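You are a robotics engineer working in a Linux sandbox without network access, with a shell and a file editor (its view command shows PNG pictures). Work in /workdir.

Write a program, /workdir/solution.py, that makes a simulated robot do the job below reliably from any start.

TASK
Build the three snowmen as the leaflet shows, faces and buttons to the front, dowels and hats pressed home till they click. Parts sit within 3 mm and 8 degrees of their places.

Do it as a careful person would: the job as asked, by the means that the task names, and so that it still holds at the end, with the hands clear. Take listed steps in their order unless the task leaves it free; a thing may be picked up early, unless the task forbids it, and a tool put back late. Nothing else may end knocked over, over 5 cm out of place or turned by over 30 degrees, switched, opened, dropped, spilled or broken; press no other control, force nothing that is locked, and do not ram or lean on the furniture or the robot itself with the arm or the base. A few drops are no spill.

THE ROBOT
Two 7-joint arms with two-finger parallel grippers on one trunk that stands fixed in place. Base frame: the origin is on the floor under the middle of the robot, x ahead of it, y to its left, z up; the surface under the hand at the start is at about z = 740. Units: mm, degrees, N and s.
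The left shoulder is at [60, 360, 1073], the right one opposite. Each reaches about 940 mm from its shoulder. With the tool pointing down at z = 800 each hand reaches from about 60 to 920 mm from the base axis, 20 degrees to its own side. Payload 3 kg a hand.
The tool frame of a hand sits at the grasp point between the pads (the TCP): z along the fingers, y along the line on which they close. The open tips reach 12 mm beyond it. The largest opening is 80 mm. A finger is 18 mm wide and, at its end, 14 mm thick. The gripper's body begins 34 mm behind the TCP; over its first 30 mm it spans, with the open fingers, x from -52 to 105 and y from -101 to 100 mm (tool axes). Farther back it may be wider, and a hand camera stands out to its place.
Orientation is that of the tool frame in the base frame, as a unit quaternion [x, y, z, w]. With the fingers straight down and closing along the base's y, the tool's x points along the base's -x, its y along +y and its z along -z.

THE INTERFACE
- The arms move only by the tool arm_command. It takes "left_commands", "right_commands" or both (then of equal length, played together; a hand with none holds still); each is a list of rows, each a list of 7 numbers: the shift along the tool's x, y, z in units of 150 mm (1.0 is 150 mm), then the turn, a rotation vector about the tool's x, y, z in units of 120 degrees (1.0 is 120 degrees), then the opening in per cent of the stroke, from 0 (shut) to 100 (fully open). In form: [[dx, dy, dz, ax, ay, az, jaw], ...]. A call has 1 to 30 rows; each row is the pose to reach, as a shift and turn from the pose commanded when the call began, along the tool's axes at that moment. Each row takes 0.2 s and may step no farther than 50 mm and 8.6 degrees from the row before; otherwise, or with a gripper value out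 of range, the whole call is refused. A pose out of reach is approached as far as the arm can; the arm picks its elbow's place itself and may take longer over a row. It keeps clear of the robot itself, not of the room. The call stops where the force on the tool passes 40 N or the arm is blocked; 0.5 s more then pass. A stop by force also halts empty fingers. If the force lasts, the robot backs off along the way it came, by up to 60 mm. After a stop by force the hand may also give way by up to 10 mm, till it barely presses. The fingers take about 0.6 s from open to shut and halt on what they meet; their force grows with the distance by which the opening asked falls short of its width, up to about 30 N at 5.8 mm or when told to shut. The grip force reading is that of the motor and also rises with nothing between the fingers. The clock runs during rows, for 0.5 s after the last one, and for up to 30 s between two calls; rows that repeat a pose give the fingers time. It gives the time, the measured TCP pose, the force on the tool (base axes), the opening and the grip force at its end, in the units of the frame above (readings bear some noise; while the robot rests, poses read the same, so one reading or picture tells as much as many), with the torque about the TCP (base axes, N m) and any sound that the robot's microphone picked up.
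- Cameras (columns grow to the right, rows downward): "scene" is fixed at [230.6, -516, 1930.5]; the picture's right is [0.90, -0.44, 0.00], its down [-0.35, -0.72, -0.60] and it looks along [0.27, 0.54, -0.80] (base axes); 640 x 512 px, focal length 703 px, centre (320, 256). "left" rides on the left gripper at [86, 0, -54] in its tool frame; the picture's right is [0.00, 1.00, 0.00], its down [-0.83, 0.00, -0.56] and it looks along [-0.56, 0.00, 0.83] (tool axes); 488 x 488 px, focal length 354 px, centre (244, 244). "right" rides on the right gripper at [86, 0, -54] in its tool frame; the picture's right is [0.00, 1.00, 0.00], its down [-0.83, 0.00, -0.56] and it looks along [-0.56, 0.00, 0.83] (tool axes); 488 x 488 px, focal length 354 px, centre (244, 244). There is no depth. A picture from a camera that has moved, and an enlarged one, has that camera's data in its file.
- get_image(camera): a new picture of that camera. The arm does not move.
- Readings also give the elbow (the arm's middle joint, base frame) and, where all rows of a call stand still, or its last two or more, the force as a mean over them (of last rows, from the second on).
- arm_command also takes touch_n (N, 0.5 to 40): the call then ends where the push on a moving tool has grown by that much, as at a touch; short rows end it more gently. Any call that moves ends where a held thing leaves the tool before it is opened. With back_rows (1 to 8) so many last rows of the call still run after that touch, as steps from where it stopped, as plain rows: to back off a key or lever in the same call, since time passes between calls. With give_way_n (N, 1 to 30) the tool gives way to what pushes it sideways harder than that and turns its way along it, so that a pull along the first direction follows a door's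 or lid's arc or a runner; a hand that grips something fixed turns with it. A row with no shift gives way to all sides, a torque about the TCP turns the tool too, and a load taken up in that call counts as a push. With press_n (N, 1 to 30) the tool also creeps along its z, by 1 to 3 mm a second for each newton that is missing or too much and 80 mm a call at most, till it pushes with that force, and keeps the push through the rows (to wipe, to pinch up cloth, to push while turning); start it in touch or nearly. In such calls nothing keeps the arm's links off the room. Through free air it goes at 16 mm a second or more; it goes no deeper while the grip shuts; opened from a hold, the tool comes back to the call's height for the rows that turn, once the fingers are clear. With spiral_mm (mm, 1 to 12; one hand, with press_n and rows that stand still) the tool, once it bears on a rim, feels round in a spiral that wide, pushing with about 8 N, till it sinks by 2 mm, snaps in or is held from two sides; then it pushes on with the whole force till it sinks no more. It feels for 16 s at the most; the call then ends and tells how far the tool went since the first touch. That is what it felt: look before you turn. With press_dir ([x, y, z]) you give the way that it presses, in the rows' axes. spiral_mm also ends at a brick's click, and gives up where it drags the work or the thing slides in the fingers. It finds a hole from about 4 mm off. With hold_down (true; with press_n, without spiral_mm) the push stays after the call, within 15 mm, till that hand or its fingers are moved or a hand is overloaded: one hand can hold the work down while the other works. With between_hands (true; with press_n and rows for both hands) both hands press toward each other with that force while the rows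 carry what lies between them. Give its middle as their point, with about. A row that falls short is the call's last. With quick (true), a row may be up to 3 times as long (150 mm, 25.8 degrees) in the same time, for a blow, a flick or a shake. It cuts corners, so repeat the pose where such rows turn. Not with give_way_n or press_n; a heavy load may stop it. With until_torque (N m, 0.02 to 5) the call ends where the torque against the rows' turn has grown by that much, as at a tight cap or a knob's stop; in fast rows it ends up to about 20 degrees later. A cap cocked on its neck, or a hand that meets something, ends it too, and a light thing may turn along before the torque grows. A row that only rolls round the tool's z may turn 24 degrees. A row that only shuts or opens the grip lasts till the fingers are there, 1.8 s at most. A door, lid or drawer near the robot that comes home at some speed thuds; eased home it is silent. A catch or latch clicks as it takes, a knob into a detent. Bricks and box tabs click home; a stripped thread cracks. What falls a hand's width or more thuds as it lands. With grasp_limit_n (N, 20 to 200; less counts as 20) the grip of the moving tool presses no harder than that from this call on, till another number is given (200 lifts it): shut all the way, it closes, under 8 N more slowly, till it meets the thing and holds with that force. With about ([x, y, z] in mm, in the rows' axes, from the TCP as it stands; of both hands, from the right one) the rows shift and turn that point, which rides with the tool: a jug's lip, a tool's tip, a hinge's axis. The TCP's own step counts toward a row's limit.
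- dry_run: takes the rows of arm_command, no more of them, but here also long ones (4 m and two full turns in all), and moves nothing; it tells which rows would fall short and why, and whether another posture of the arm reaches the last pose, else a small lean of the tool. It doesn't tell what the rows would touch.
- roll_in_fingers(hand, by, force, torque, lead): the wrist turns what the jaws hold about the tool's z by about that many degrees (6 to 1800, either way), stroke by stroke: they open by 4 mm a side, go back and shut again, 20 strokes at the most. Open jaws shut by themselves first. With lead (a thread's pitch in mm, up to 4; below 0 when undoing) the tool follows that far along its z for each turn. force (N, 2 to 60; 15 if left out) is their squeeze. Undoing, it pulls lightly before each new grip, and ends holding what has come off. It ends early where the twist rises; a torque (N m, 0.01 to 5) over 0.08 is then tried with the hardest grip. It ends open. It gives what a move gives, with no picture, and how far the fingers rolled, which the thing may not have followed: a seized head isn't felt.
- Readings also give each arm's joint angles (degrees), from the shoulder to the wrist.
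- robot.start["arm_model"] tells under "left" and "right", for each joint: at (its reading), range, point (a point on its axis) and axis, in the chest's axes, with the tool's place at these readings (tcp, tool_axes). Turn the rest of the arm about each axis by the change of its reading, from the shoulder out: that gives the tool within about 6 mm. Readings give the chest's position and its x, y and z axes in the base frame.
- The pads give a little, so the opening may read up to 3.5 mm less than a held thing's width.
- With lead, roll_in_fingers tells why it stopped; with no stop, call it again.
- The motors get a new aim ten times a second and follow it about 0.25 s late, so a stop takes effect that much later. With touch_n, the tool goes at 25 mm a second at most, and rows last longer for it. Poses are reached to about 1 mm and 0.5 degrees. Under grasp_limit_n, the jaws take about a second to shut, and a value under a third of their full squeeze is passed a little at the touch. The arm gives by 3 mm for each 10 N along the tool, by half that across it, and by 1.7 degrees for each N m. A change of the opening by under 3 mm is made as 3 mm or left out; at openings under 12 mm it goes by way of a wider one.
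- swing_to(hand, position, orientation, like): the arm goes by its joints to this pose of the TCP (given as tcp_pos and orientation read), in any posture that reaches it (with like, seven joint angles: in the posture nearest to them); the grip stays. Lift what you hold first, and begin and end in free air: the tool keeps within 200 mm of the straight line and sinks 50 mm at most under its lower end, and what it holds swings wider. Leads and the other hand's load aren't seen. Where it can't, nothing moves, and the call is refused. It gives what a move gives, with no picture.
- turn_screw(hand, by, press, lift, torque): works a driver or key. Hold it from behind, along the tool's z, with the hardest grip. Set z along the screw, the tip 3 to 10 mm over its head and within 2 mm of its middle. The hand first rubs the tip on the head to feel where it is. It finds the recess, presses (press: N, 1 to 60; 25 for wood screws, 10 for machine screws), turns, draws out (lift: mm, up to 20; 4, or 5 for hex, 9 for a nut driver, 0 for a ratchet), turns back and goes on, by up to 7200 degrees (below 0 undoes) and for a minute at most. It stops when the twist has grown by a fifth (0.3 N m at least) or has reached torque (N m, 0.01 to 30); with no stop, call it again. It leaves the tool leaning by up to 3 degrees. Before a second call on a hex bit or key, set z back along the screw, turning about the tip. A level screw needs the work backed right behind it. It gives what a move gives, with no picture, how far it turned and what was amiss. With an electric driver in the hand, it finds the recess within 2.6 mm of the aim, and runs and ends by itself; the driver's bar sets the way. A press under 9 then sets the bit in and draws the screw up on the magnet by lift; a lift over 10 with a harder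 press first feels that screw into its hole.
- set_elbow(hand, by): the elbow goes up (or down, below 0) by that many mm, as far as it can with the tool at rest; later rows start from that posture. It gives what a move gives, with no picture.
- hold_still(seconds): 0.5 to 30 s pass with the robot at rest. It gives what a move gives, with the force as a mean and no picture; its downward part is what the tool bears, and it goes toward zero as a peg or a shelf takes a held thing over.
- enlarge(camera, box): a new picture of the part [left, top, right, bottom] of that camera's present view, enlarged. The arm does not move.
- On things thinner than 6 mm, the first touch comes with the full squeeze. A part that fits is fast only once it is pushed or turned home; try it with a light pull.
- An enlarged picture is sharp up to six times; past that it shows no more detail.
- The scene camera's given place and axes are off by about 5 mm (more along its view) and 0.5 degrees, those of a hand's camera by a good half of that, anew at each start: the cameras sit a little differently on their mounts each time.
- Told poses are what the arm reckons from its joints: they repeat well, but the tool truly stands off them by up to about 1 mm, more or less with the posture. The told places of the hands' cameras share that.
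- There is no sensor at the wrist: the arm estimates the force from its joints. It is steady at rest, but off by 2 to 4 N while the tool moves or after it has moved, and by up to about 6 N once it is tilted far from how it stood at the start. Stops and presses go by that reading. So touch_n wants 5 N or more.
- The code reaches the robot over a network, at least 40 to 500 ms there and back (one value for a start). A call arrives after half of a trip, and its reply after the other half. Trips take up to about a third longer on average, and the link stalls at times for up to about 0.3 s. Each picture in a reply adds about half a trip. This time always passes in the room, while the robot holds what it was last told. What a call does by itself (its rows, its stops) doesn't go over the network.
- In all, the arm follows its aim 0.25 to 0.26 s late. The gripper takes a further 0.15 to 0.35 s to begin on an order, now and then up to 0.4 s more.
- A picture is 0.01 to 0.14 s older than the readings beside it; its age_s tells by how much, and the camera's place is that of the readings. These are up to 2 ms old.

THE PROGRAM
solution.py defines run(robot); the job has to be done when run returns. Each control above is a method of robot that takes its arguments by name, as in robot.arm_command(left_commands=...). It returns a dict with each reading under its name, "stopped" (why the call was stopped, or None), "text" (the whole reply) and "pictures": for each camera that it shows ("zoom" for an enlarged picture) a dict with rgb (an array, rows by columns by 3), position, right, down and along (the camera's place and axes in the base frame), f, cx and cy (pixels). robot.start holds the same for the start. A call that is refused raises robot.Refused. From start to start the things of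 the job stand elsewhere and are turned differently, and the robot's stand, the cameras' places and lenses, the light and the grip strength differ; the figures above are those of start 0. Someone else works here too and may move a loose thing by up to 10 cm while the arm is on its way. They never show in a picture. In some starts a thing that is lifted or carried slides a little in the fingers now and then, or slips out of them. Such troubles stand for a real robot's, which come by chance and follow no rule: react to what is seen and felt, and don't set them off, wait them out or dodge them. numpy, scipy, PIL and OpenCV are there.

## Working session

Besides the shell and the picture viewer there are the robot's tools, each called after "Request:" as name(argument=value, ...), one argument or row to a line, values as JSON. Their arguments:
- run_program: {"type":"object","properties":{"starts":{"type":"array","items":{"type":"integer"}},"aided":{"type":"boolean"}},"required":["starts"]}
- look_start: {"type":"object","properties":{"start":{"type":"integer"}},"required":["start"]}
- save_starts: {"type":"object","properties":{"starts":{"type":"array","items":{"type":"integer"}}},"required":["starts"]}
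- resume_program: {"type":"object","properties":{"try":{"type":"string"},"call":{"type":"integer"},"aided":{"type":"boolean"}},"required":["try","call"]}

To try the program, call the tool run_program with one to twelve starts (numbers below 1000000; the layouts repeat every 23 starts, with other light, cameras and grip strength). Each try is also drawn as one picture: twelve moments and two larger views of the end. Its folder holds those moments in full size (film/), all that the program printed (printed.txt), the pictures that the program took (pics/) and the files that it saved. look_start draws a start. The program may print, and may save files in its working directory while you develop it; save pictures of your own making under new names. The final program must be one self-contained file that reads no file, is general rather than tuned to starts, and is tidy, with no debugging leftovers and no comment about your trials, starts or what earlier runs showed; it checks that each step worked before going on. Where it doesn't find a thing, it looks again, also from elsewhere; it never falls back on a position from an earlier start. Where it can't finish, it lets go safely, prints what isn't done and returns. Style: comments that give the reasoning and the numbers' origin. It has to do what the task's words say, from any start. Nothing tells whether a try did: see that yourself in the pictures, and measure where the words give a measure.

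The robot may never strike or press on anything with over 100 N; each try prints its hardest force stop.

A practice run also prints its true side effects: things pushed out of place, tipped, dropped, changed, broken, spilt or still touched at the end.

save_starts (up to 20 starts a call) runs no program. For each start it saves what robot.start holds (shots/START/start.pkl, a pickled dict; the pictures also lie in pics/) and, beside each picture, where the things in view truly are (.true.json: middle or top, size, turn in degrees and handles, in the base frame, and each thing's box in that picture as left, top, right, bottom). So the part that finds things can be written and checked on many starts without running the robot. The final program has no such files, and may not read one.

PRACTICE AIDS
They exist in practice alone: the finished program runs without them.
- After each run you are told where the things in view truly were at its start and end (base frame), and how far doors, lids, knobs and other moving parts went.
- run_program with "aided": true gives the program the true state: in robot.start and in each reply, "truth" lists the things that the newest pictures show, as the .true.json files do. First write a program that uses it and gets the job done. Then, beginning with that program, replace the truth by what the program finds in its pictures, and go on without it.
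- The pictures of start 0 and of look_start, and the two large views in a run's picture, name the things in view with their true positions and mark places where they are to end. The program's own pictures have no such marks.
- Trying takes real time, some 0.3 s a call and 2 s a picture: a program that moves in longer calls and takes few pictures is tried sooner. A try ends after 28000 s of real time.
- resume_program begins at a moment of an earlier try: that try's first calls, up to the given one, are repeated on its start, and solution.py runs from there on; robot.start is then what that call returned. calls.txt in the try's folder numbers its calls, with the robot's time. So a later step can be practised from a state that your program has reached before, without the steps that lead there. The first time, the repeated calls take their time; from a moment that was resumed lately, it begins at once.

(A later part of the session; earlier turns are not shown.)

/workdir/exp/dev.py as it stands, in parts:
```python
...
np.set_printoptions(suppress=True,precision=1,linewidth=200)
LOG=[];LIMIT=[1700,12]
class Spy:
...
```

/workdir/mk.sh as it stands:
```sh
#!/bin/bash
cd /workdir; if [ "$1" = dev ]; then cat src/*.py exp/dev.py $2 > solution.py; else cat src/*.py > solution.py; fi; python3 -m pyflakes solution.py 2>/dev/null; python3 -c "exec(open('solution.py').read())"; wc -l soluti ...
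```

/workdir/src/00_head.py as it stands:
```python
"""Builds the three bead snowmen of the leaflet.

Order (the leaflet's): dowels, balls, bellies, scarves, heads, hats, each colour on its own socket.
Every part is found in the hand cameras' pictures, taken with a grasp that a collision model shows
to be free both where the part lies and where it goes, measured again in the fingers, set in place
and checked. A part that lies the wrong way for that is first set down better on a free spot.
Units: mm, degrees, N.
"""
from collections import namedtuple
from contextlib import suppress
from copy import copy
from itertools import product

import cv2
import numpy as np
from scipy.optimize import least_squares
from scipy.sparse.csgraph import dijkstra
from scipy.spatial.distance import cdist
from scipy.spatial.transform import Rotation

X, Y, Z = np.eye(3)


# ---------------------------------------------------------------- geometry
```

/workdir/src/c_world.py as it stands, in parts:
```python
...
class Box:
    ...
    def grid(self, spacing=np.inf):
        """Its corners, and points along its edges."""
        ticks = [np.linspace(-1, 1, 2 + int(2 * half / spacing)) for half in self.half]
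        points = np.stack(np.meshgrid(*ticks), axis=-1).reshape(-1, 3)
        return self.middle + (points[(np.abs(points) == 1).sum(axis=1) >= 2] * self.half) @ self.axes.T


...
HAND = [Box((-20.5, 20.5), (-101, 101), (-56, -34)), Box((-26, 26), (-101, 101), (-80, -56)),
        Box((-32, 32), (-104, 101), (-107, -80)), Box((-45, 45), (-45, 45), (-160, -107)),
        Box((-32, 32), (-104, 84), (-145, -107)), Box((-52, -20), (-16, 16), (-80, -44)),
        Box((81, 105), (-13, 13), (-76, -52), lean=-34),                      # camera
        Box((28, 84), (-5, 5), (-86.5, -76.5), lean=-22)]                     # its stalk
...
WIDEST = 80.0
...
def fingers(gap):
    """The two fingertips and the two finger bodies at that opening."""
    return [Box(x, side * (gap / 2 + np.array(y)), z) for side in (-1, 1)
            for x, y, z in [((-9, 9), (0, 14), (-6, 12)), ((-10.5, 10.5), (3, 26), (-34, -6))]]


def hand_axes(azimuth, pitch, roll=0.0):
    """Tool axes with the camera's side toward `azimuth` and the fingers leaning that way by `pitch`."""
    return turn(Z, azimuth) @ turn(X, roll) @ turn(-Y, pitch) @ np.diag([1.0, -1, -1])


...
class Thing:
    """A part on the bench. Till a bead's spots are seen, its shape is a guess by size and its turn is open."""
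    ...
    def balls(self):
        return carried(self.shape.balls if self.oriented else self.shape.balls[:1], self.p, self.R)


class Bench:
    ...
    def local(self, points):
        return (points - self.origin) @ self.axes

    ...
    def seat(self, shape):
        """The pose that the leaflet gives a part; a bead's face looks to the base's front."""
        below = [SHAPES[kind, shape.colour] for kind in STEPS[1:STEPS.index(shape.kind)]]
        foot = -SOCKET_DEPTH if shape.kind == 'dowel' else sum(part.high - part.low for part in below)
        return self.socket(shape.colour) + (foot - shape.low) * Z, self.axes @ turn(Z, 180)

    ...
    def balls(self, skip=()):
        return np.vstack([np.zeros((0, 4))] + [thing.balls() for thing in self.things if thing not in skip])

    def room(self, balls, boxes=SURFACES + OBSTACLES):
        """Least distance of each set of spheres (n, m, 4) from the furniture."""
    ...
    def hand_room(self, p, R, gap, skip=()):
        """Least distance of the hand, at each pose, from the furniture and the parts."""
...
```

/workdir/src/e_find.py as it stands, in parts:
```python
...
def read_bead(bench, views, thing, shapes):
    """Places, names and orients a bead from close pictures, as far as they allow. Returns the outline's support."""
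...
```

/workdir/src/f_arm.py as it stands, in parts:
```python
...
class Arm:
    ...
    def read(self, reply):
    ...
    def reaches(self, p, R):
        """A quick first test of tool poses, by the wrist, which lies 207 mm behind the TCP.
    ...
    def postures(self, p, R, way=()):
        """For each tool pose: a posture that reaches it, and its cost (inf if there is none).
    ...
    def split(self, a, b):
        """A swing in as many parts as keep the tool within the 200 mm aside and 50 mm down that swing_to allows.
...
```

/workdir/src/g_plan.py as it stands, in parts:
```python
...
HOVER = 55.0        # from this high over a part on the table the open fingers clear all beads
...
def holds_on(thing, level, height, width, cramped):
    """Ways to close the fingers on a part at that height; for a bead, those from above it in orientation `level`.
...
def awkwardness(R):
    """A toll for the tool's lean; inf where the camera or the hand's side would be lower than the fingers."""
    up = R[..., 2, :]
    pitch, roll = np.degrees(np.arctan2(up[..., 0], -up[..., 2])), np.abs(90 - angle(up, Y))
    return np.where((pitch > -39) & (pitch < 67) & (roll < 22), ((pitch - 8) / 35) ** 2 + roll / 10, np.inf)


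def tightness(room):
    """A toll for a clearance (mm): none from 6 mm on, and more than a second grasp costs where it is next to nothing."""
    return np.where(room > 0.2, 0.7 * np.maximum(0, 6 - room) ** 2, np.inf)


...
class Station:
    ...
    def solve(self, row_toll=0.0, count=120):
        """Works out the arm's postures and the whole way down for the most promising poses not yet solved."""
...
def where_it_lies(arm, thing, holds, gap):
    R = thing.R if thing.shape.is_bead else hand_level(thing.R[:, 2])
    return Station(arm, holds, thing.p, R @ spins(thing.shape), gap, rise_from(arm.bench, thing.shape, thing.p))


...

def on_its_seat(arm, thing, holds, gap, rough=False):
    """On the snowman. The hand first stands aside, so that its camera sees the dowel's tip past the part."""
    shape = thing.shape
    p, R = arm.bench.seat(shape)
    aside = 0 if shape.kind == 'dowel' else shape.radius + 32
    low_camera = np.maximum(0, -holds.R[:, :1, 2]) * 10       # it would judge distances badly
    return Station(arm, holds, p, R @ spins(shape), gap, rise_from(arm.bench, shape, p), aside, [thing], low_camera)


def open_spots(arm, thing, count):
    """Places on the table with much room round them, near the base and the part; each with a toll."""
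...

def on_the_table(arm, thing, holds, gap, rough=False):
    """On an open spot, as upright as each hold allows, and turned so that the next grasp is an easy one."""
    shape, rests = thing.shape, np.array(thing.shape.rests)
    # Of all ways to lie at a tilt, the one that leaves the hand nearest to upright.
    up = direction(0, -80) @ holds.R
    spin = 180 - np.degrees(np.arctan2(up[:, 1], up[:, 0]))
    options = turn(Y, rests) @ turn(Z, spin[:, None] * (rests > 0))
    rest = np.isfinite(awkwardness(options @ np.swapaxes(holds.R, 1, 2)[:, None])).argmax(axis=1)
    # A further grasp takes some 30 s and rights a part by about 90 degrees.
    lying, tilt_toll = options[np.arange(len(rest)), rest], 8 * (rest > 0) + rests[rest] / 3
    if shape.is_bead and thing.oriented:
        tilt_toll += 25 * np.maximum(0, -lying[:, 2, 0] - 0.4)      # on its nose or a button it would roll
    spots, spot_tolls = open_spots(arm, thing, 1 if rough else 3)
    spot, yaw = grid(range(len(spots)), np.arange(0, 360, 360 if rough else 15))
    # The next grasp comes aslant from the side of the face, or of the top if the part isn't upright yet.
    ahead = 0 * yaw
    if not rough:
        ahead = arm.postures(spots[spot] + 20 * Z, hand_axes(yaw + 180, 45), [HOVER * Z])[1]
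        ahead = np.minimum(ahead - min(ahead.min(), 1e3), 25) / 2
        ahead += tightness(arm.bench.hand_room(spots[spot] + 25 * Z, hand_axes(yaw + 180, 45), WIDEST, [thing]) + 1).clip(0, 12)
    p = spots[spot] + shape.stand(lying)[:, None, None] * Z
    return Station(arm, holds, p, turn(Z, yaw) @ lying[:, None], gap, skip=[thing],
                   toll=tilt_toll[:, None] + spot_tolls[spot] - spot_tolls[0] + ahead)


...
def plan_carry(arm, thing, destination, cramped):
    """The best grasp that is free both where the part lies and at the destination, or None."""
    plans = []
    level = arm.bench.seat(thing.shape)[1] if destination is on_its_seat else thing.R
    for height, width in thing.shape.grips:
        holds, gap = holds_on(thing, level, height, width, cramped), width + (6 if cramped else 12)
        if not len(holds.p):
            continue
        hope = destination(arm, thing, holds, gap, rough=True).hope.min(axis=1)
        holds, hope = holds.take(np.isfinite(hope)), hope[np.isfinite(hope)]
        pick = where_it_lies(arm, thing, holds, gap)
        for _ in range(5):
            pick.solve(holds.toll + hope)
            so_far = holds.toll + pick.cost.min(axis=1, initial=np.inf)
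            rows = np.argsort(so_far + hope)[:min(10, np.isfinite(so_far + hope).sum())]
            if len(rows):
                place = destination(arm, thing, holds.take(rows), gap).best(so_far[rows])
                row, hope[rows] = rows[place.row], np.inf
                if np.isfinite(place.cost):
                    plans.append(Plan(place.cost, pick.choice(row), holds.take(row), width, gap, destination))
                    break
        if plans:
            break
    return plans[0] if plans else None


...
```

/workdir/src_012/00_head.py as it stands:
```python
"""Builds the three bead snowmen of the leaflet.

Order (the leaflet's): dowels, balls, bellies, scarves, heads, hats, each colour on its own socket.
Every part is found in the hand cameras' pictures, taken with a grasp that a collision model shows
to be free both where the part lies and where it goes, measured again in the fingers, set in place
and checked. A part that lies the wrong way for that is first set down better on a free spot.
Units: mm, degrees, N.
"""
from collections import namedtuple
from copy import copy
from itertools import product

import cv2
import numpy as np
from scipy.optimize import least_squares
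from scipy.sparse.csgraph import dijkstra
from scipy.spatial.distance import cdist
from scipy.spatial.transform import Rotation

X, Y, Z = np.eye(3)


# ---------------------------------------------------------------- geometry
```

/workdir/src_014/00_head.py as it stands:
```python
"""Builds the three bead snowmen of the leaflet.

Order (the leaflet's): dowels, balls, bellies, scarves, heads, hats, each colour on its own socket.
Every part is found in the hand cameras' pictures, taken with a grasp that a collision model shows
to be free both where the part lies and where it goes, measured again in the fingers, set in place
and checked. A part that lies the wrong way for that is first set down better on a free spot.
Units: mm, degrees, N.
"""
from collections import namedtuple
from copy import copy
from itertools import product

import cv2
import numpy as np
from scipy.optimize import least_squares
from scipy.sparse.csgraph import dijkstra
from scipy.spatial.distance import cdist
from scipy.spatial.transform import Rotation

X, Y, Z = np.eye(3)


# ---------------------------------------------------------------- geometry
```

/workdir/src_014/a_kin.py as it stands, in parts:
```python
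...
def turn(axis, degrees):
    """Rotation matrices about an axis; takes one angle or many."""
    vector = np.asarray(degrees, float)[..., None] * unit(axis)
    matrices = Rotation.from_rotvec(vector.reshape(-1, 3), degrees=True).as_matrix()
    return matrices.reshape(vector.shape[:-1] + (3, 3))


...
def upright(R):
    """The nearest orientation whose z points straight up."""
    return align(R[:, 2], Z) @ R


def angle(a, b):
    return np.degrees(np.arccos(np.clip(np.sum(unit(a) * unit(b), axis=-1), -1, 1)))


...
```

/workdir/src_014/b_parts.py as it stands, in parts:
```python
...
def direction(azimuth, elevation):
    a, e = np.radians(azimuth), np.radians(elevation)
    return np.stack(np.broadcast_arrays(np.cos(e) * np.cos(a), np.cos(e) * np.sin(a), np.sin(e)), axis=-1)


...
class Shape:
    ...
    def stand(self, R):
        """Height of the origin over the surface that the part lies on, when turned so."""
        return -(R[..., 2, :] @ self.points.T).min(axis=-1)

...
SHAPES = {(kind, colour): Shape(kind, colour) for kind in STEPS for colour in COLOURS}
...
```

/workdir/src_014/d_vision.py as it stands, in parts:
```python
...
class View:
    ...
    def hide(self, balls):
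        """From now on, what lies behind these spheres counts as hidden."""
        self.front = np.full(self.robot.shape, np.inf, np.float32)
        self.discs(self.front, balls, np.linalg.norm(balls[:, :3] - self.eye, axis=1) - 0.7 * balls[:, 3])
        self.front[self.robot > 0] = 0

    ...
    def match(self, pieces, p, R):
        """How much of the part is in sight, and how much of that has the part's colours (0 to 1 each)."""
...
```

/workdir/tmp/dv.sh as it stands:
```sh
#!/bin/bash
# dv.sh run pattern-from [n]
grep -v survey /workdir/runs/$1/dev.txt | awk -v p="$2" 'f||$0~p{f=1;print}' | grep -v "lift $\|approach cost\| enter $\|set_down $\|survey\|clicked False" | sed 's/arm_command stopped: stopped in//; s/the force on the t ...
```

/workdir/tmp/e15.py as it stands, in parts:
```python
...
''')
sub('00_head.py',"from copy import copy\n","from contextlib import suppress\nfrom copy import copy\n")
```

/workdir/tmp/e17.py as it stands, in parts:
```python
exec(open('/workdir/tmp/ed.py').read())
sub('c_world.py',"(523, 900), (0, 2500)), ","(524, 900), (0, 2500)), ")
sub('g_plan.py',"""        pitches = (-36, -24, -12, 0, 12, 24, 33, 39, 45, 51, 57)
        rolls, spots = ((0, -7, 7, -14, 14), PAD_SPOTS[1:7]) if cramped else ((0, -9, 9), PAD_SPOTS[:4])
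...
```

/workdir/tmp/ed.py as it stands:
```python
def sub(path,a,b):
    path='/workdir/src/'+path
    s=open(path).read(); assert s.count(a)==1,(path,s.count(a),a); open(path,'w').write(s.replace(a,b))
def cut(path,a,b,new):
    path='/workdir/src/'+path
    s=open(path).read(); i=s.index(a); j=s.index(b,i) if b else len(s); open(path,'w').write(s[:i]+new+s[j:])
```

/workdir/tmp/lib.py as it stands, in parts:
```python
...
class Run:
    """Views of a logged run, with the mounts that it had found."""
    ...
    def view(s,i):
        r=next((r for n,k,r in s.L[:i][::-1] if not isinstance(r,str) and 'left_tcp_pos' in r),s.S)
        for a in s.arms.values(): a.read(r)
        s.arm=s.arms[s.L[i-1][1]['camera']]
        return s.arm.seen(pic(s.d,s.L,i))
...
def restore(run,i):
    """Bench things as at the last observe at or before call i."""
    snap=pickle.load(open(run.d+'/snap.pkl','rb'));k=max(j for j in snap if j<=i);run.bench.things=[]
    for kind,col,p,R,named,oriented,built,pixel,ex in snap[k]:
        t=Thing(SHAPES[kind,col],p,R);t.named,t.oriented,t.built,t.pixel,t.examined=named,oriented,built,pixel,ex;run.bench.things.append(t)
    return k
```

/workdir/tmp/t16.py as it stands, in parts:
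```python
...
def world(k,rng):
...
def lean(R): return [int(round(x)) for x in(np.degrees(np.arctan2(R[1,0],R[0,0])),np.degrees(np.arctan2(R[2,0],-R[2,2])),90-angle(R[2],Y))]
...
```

```bash
cd /workdir; cat > tmp/e18.py <<'E'
exec(open('/workdir/tmp/ed.py').read())
cut('g_plan.py',"def on_the_table(","    spots, spot_tolls =",'''def ways_to_lie(thing, holds, gap):
    """For each hold, the best way to lay the part down, and a toll for what is then left to right."""
    shape = thing.shape
    rest, roll = grid(shape.rests, (0, -20, 20, -40, 40))
    # Turned by `spin` about its axis, it leaves the hand nearest to upright.
    up = direction(0, -80) @ holds.R
    spin = 180 - np.degrees(np.arctan2(up[:, 1], up[:, 0]))
    lying = turn(Y, rest) @ turn(Z, (spin[:, None] + roll) * (rest > 0))
    tool = lying @ np.swapaxes(holds.R, 1, 2)[:, None]
    corners = np.vstack([box.grid() for box in HAND + fingers(gap)])
    corners = corners[ConvexHull(corners).vertices] - holds.p[:, None]
    lowest = shape.stand(turn(Y, rest)) + (tool[..., 2, :] @ np.swapaxes(corners, 1, 2)).min(axis=2)
    # A further grasp takes some 30 s and rights a part by about 90 degrees.
    toll = 8 * (rest > 0) + rest / 3 + np.zeros_like(lowest)
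    if shape.is_bead and thing.oriented:
        # Face down it would roll, and a nose to the side is where the next grasp needs a pad.
        _, sideways, up = np.moveaxis(lying[..., 0], -1, 0)
        toll += 25 * np.maximum(0, -up - 0.4)
        toll += (30 if shape.kind == 'head' else 5) * sideways ** 2 * np.sin(np.radians(rest))
    best = np.arange(len(toll)), (toll + awkwardness(tool) + tightness(lowest)).argmin(axis=1)
    return lying[best], toll[best]


def on_the_table(arm, thing, holds, gap, rough=False):
    """On an open spot, as upright as each hold allows, and turned so that the next grasp is an easy one."""
    shape, (lying, tilt_toll) = thing.shape, ways_to_lie(thing, holds, gap)
''')
sub('00_head.py',"from scipy.spatial.distance","from scipy.spatial import ConvexHull\nfrom scipy.spatial.distance")
E
python3 tmp/e18.py
cat > tmp/t40.py <<'E'
import sys;sys.argv=sys.argv[:1]
__name__='x';exec(open('/workdir/tmp/t16.py').read())
b,L,R,th=world(7,np.random.default_rng(7))
for s,x in th.items():
    if s.kind in('dowel','ball') or s.name in('red belly','green belly'): x.p,x.R=b.seat(s);x.built=True
x=th[SHAPES['belly','blue']];print(x.p,b.local(x.p),[(t.shape.name,b.local(t.p).round()) for t in b.things if np.linalg.norm(t.p-x.p)<150])
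holds=holds_on(x,x.R,0,32,True);S=where_it_lies(L,x,holds,38)
p,Rr=S.p[:,0],S.R[:,0]
aw=np.isfinite(awkwardness(Rr));re=L.reaches(p,Rr)&L.reaches(p+55*Z,Rr);room=b.hand_room(p,Rr,38)
print(len(p),aw.sum(),(aw&re).sum(),(aw&(room>.2)).sum(),np.isfinite(S.hope).sum())
ok=np.nonzero(aw&(room>.2))[0]
w=p-207*Rr[:,:,2]
import collections
c=collections.defaultdict(list)
for i in ok: c[tuple(lean(Rr[i])[:2])].append((room[i],np.linalg.norm(w[i]-L.chain.points[1]),524-b.local(w[i])[1]))
for k in sorted(c): print(k,np.round(max(c[k]),0),end='; ')
for _ in range(6): S.solve()
print(np.isfinite(S.cost).sum(),S.solved.sum())
E
python3 tmp/t40.py; ONLY="blue head" python3 tmp/t16.py 8
```

```text
[836.   693.   754.24] [186.   467.5  754.24] [('green head', array([105., 480., 754.])), ('blue belly', array([186., 468., 754.]))]
25920 25920 4989 63 26
(-111, -18) [  0. 771.  96.]; (-109, -24) [  2. 761. 111.]; (-108, -27) [  1. 755. 121.]; (-107, -30) [  0. 749. 131.]; (-95, 0) [  1. 806.  52.]; (-85, 0) [  3. 801.  66.]; (-82, -12) [  3. 791. 100.]; (-81, -18) [  3. 787. 122.]; (-76, -12) [  1. 872.  88.]; (-75, -18) [  3. 845. 116.]; (-75, -12) [  3. 846.  96.]; (-75, 0) [  3. 799.  75.]; (-74, -12) [  3. 821. 101.]; (-73, -18) [  3. 820. 122.]; (-72, -12) [  3. 796. 108.]; (-71, -18) [  3. 796. 129.]; (-69, -24) [  1. 798. 149.]; (-62, -12) [  3. 803. 114.]; (131, 24) [  2. 828. 152.]; 26 26
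blue head on_the_table cost 54.2 tilt 113 [175, -12, 0] [-3.5  0.   6.5] -> [-165, 45, 4] [-58. 280. 770.] 44.2 room 5.5 3.7 2 4 2.5s
blue head on_its_seat cost 19.2 tilt 67 [149, -10, 2] [0. 0. 6.] -> [25, 57, 0] [ -5. -89. 856.] 5.2 room 4.7 6.9 3 3 1.3s
8 s19 4s
```

```bash
cd /workdir; (ONLY="blue belly" python3 tmp/t16.py 7 11 &  ONLY="red head" python3 tmp/t16.py 12;ONLY="green belly" python3 tmp/t16.py 21 22; wait); tmp/dv.sh 014_start7 "examine blue belly" 12
```

```text
red head on_the_table cost 99.1 tilt 139 [106, 51, 9] [-3.5  0.   6.5] -> [78, -23, -3] [-178.  286.  763.] 60.6 room 0.6 5.7 3 3 3.2s
red head on_its_seat cost 19.0 tilt 90 [117, 54, 9] [-3.5  0.   6.5] -> [-15, -36, 0] [  6.  85. 886.] 11.8 room 4.7 9.7 5 5 1.1s
12 s18 4s
7 X 16s
green belly on_the_table cost 82.0 tilt 180 [85, 51, 0] [-3.5  0.   6.5] -> [45, -16, 0] [-176.  104.  764.] 62.4 room 2.0 10.2 3 4 4.5s
green belly on_the_table cost 36.6 tilt 113 [45, 51, 0] [0. 0. 3.] -> [45, -20, 0] [-179.  101.  762.] 32.7 room 6.0 7.4 5 4 4.6s
green belly on_its_seat cost 26.9 tilt 42 [-134, -4, -12] [3.5 0.  6.5] -> [168, 39, -9] [  7.  -4. 832.] 8.1 room 5.1 4.5 4 4 2.8s
21 - ss26 12s
blue belly on_the_table cost 63.9 tilt 90 [-79, -30, 7] [-5.  0.  9.] -> [-95, 19, -10] [-162.  278.  766.] 32.3 room 2.4 6.1 4 5 16.6s
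blue belly on_its_seat cost 20.8 tilt 42 [142, 6, 6] [-3.5  0.   6.5] -> [-15, -36, 0] [  6. -88. 822.] 13.8 room 6.0 4.1 2 5 3.7s
11 s20 20s
green belly on_the_table cost 73.3 tilt 180 [5, 54, 0] [-6.   0.   9.8] -> [180, -36, 0] [-211.  400.  763.] 48.1 room 2.3 5.1 6 5 21.9s
green belly on_the_table cost 32.5 tilt 90 [175, 33, 0] [0. 0. 3.] -> [174, -15, 2] [-201.  400.  762.] 25.0 room 6.0 6.4 3 4 4.1s
green belly on_its_seat cost 22.2 tilt 42 [22, 6, -7] [0. 0. 6.] -> [14, 45, 9] [ -4.  -3. 833.] 8.1 room 6.0 6.1 3 2 1.6s
22 ss22 28s
[212-223] t472 examine blue belly?~ [835.6 693.1 755.4] tilt 0.0 yaw 90.0 | T [836.0, 693.0, 755.0] 0 -150.0
[223-225] t475 examine green head [754.5 706.2 753.9] tilt 0.0 yaw -41.0 | T [751.0, 701.0, 754.0] 0 -41.0
[225-227] t479 examine red head [684.6 421.8 765.1] tilt 0.0 yaw -72.0 | T [679.0, 420.0, 765.0] 0 -72.0
[227-232] t495 grasp blue belly left on_the_table cost 31 [-65, 0, -14] hold [-5.5 0. 9.3] w 31.3/32.0
[235-235] t501 gauge_hold hold [-5.1 -0.2 9.3] axis [0.0, -0.243, -0.97] w 31.3 tool [-65, 0, -14]
[236-238] t509 release blue belly?~ [409.2 624. 754.3] tilt 0.4 yaw 90.0 | T [409.0, 624.0, 755.0] 0 -149.0
[238-242] t519 examine blue belly [408.8 624.4 755.1] tilt 0.0 yaw -146.0 | T [409.0, 624.0, 755.0] 0 -149.0
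[242-247] t533 grasp blue belly left on_its_seat cost 14 [-11, 39, 0] hold [-0.4 0. 6.3] w 30.6/32.0
[251-251] t541 gauge_hold hold [-0.1 -0. 5.9] axis [0.627, -0.001, -0.779] w 30.6 tool [45, 39, 0]
[250-251] t541 sight_guide [648.6 136.2 875. ] [-0.006, -0.008, 1.0]
 call 254 row 12 (left hand): []
[254-256] t556 release blue belly [648.8 137.2 819. ] tilt 0.0 yaw -90.0 | T [649.0, 137.0, 819.0] 0 -92.0
```

```bash
cd /workdir; cat > tmp/e19.py <<'E'
exec(open('/workdir/tmp/ed.py').read())
sub('g_plan.py',"def on_its_seat(arm, thing, holds, gap, rough=False):","def on_its_seat(arm, thing, holds, gap):")
sub('g_plan.py',"""the best way to lay the part down, and a toll for what is then left to right.\"\"\"""","""the best way to lay the part down, a toll for what is then left to right, and the whole toll.\"\"\"""")
sub('g_plan.py',"""    best = np.arange(len(toll)), (toll + awkwardness(tool) + tightness(lowest)).argmin(axis=1)
    return lying[best], toll[best]
""","""    whole = toll + awkwardness(tool) + tightness(lowest)
    best = np.arange(len(toll)), whole.argmin(axis=1)
    return lying[best], toll[best], whole[best]
""")
cut('g_plan.py',"def on_the_table(","    p = spots[spot] + shape.stand",'''def on_the_table(arm, thing, holds, gap):
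    """On an open spot, as upright as each hold allows, and turned so that the next grasp is an easy one."""
    shape, (lying, tilt_toll, _) = thing.shape, ways_to_lie(thing, holds, gap)
    spots, spot_tolls = open_spots(arm, thing, 3)
    spot, yaw = grid(range(len(spots)), np.arange(0, 360, 15))
    # The next grasp comes aslant from the side of the face, or of the top if the part isn't upright yet.
    aslant = hand_axes(yaw + 180, 45)
    ahead = arm.postures(spots[spot] + 20 * Z, aslant, [HOVER * Z])[1]
    ahead = np.minimum(ahead - min(ahead.min(), 1e3), 25) / 2
    ahead += tightness(arm.bench.hand_room(spots[spot] + 25 * Z, aslant, WIDEST, [thing]) + 1).clip(0, 12)
''')
sub('g_plan.py',"""        hope = destination(arm, thing, holds, gap, rough=True).hope.min(axis=1)
""","""        if destination is on_its_seat:
            hope = on_its_seat(arm, thing, holds, gap).hope.min(axis=1)
        else:
            hope = ways_to_lie(thing, holds, gap)[2]
""")
E
python3 tmp/e19.py; (ONLY="blue belly" python3 tmp/t16.py 7 11 &  ONLY="red head" python3 tmp/t16.py 12;ONLY="green belly" python3 tmp/t16.py 21 22; wait)
```

```text
red head on_the_table cost 99.1 tilt 139 [106, 51, 9] [-3.5  0.   6.5] -> [78, -23, -3] [-178.  286.  763.] 60.6 room 0.6 5.7 3 3 2.5s
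red head on_its_seat cost 19.0 tilt 90 [117, 54, 9] [-3.5  0.   6.5] -> [-15, -36, 0] [  6.  85. 886.] 11.8 room 4.7 9.7 5 5 1.1s
12 s18 4s
green belly on_the_table cost 82.0 tilt 180 [85, 51, 0] [-3.5  0.   6.5] -> [45, -16, 0] [-176.  104.  764.] 62.4 room 2.0 10.2 3 4 3.7s
green belly on_the_table cost 36.6 tilt 113 [45, 51, 0] [0. 0. 3.] -> [45, -20, 0] [-179.  101.  762.] 32.7 room 6.0 7.4 5 4 5.6s
green belly on_its_seat cost 26.9 tilt 42 [-134, -4, -12] [3.5 0.  6.5] -> [168, 39, -9] [  7.  -4. 832.] 8.1 room 5.1 4.5 4 4 3.7s
21 - ss26 13s
blue belly on_the_table cost 33.3 tilt 0 [-75, 0, -14] [-6.   0.   9.8] -> [-150, 0, -14] [-186.  199.  764.] 7.4 room 3.0 4.1 3 2 15.6s
blue belly on_its_seat cost 9.2 tilt 0 [-90, 45, 0] [-3.5  0.   6.5] -> [45, 45, 0] [ -2. -88. 826.] 4.5 room 6.0 7.5 2 4 2.6s
7 s9 18s
blue belly on_the_table cost 53.5 tilt 90 [-75, -30, 0] [-5.  0.  9.] -> [-71, 45, 2] [-161.  283.  766.] 32.3 room 3.0 10.1 3 3 16.5s
blue belly on_its_seat cost 27.1 tilt 42 [-25, 1, 10] [0. 0. 6.] -> [168, 39, -9] [  4. -86. 824.] 7.3 room 3.6 5.0 3 4 3.0s
11 s27 20s
green belly on_the_table cost 73.3 tilt 180 [5, 54, 0] [-6.   0.   9.8] -> [180, -36, 0] [-211.  400.  763.] 48.1 room 2.3 5.1 6 5 20.3s
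green belly on_the_table cost 26.5 tilt 90 [175, 57, 0] [-3.5  0.   6.5] -> [-97, -33, 5] [-200.  394.  760.] 16.6 room 5.8 2.1 4 2 4.2s
green belly on_its_seat cost 19.7 tilt 0 [110, 51, 0] [0. 0. 6.] -> [5, 51, 0] [ -5.  -4. 833.] 5.7 room 6.0 6.7 5 4 1.6s
22 ss19 26s
```

```bash
cd /workdir; python3 -m pyflakes --version; ./mk.sh dev; tmp/dv.sh 014_start15 "examine green ball" 14; cat > tmp/t41.py <<'E'
exec(open('/workdir/tmp/lib.py').read())
r=Run('014_start15');b=r.bench
L=[l for l in open(r.d+'/dev.txt') if 'examine green ball' in l]
for l in L[:4]:
    a,e=map(int,re.match(r'\[(\d+)-(\d+)\]',l).groups());restore(r,e)
    p=np.array(re.search(r'ball\S* \[(.*?)\]',l)[1].split(),float)
    b.things=[t for t in b.things if t.shape.name!='green ball']
    for exp in (None,1):
        t=Thing(SHAPES['ball','green'],p,np.eye(3));t.named=True;b.things.append(t);views=[]
        if exp: t.expected=Rlast@turn(Z,30)
        for i in range(a+1,e+1):
            if r.L[i-1][0]=='enlarge':
                v=r.view(i);v.hide(b.balls([t]));views.append(v);s=read_bead(b,views,t,[])
                print(i,round(s,2),t.oriented,round(angle(t.R[:,2],Z)),t.R[:,0],end=' | ')
                if t.oriented: break
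        print();Rlast=t.R;b.things.remove(t)
E
python3 tmp/t41.py
```

```text
2104 solution.py
[103-111] t203 examine green ball [403.6 496.6 761. ] tilt 180.0 yaw -131.2 | T [405.0, 497.0, 761.0] 180 48.0
[111-117] t220 grasp green ball left on_the_table cost 50 [125, 57, 0] hold [-3.9 0. 6.4] w 44.8/47.0
[120-120] t227 gauge_hold hold [-2.1 -1. 5.3] axis [-0.837, -0.002, 0.548] w 44.8 tool [75, -33, 0]
[121-123] t234 release green ball [419.2 144. 763.4] tilt 90.0 yaw -105.0 | T [420.0, 141.0, 763.0] 90 -15.0
[123-134] t250 examine green ball~ [419.6 142.3 763.1] tilt 80.4 yaw 77.6 | T [420.0, 141.0, 763.0] 90 -15.0
[134-139] t264 grasp green ball left on_the_table cost 11 [75, -36, 0] hold [0.1 0. 2.9] w 44.8/47.0
[142-142] t270 gauge_hold hold [ 0.7 -0.8 3.3] axis [0.824, -0.021, -0.566] w 44.8 tool [60, 44, 0]
 call 143 row 2 (left hand): []
[143-145] t277 release green ball~ [359.8 24. 761. ] tilt 0.5 yaw 74.9 | T [360.0, 24.0, 761.0] 179 -15.0
[145-149] t283 examine green ball [360.1 24.4 761.6] tilt 180.0 yaw 165.8 | T [360.0, 24.0, 761.0] 179 -15.0
[149-154] t297 grasp green ball left on_the_table cost 49 [35, -36, 0] hold [0. 0. 2.7] w 45.4/47.0
[158-158] t304 gauge_hold hold [ 2.1 -1. 0.8] axis [0.589, -0.004, 0.808] w 45.4 tool [74, 54, 0]
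 call 159 row 2 (left hand): []
[159-161] t311 release green ball [419.3 103.8 763.4] tilt 89.9 yaw -105.0 | T [416.0, 105.0, 764.0] 90 -15.0
106 1.0 False 0 [ 1.  0. -0.] | 109 0.97 False 0 [ 1.  0. -0.] | 111 0.95 True 180 [-0.75  0.66  0.  ] | 
106 1.0 False 180 [ 0.28 -0.96  0.  ] | 109 0.98 False 180 [ 0.28 -0.96  0.  ] | 111 0.95 True 180 [-0.75  0.66 -0.  ] | 
125 0.89 False 90 [ 0.96 -0.2  -0.21] | 127 0.78 False 90 [ 0.94 -0.25 -0.25] | 130 0.7 False 90 [ 0.94 -0.25 -0.25] | 132 0.77 False 90 [ 0.93 -0.25 -0.26] | 134 0.77 False 90 [ 0.93 -0.25 -0.26] | 
125 0.89 True 90 [ 0.69 -0.15 -0.71] | 
147 0.84 False 0 [ 1.  0. -0.] | 149 0.83 True 180 [ 0.25  0.97 -0.  ] | 
147 0.84 False 180 [ 0.28 -0.96  0.  ] | 149 0.79 True 180 [0.25 0.97 0.  ] | 
165 0.8 False 67 [0.53 0.25 0.81] | 167 0.61 True 90 [-0.76  0.13  0.64] | 
165 0.8 False 67 [0.53 0.25 0.81] | 167 0.61 True 90 [-0.76  0.13  0.64] | 
python3.13: No module named pyflakes
```

```bash
cd /workdir; cat > tmp/chk.py <<'E'
import dis,builtins,types,ast
src=open('/workdir/solution.py').read();code=compile(src,'s','exec');g={};exec(code,g);used=set()
def walk(c):
    for i in dis.get_instructions(c):
        if i.opname in('LOAD_GLOBAL','LOAD_NAME','LOAD_ATTR','LOAD_METHOD'): used.add(i.argval)
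        if i.opname=='LOAD_GLOBAL' and i.argval not in g and not hasattr(builtins,i.argval): print('undefined',i.argval,c.co_name)
    for k in c.co_consts:
        if isinstance(k,types.CodeType): walk(k)
walk(code)
print('unused:',[n for n in g if n not in used and not n.startswith('_') and n!='run'],[n.name for n in ast.walk(ast.parse(src)) if isinstance(n,ast.FunctionDef) and n.name not in used and not n.name.startswith('_') and n.name!='run'])
E
sed -i 's/python3 -m pyflakes solution.py 2>\/dev\/null; python3 -c "exec(open(.solution.py.).read())"/python3 tmp\/chk.py/' mk.sh; cat mk.sh; sed -i 's/LIMIT=\[1700,12\]/LIMIT=[2200,14]/' exp/dev.py; ./mk.sh dev
```

```text
#!/bin/bash
cd /workdir; if [ "$1" = dev ]; then cat src/*.py exp/dev.py $2 > solution.py; else cat src/*.py > solution.py; fi; python3 tmp/chk.py; wc -l solution.py
unused: ['time'] ['misses', 'clearness', 'new', 'fitted']
2104 solution.py
```

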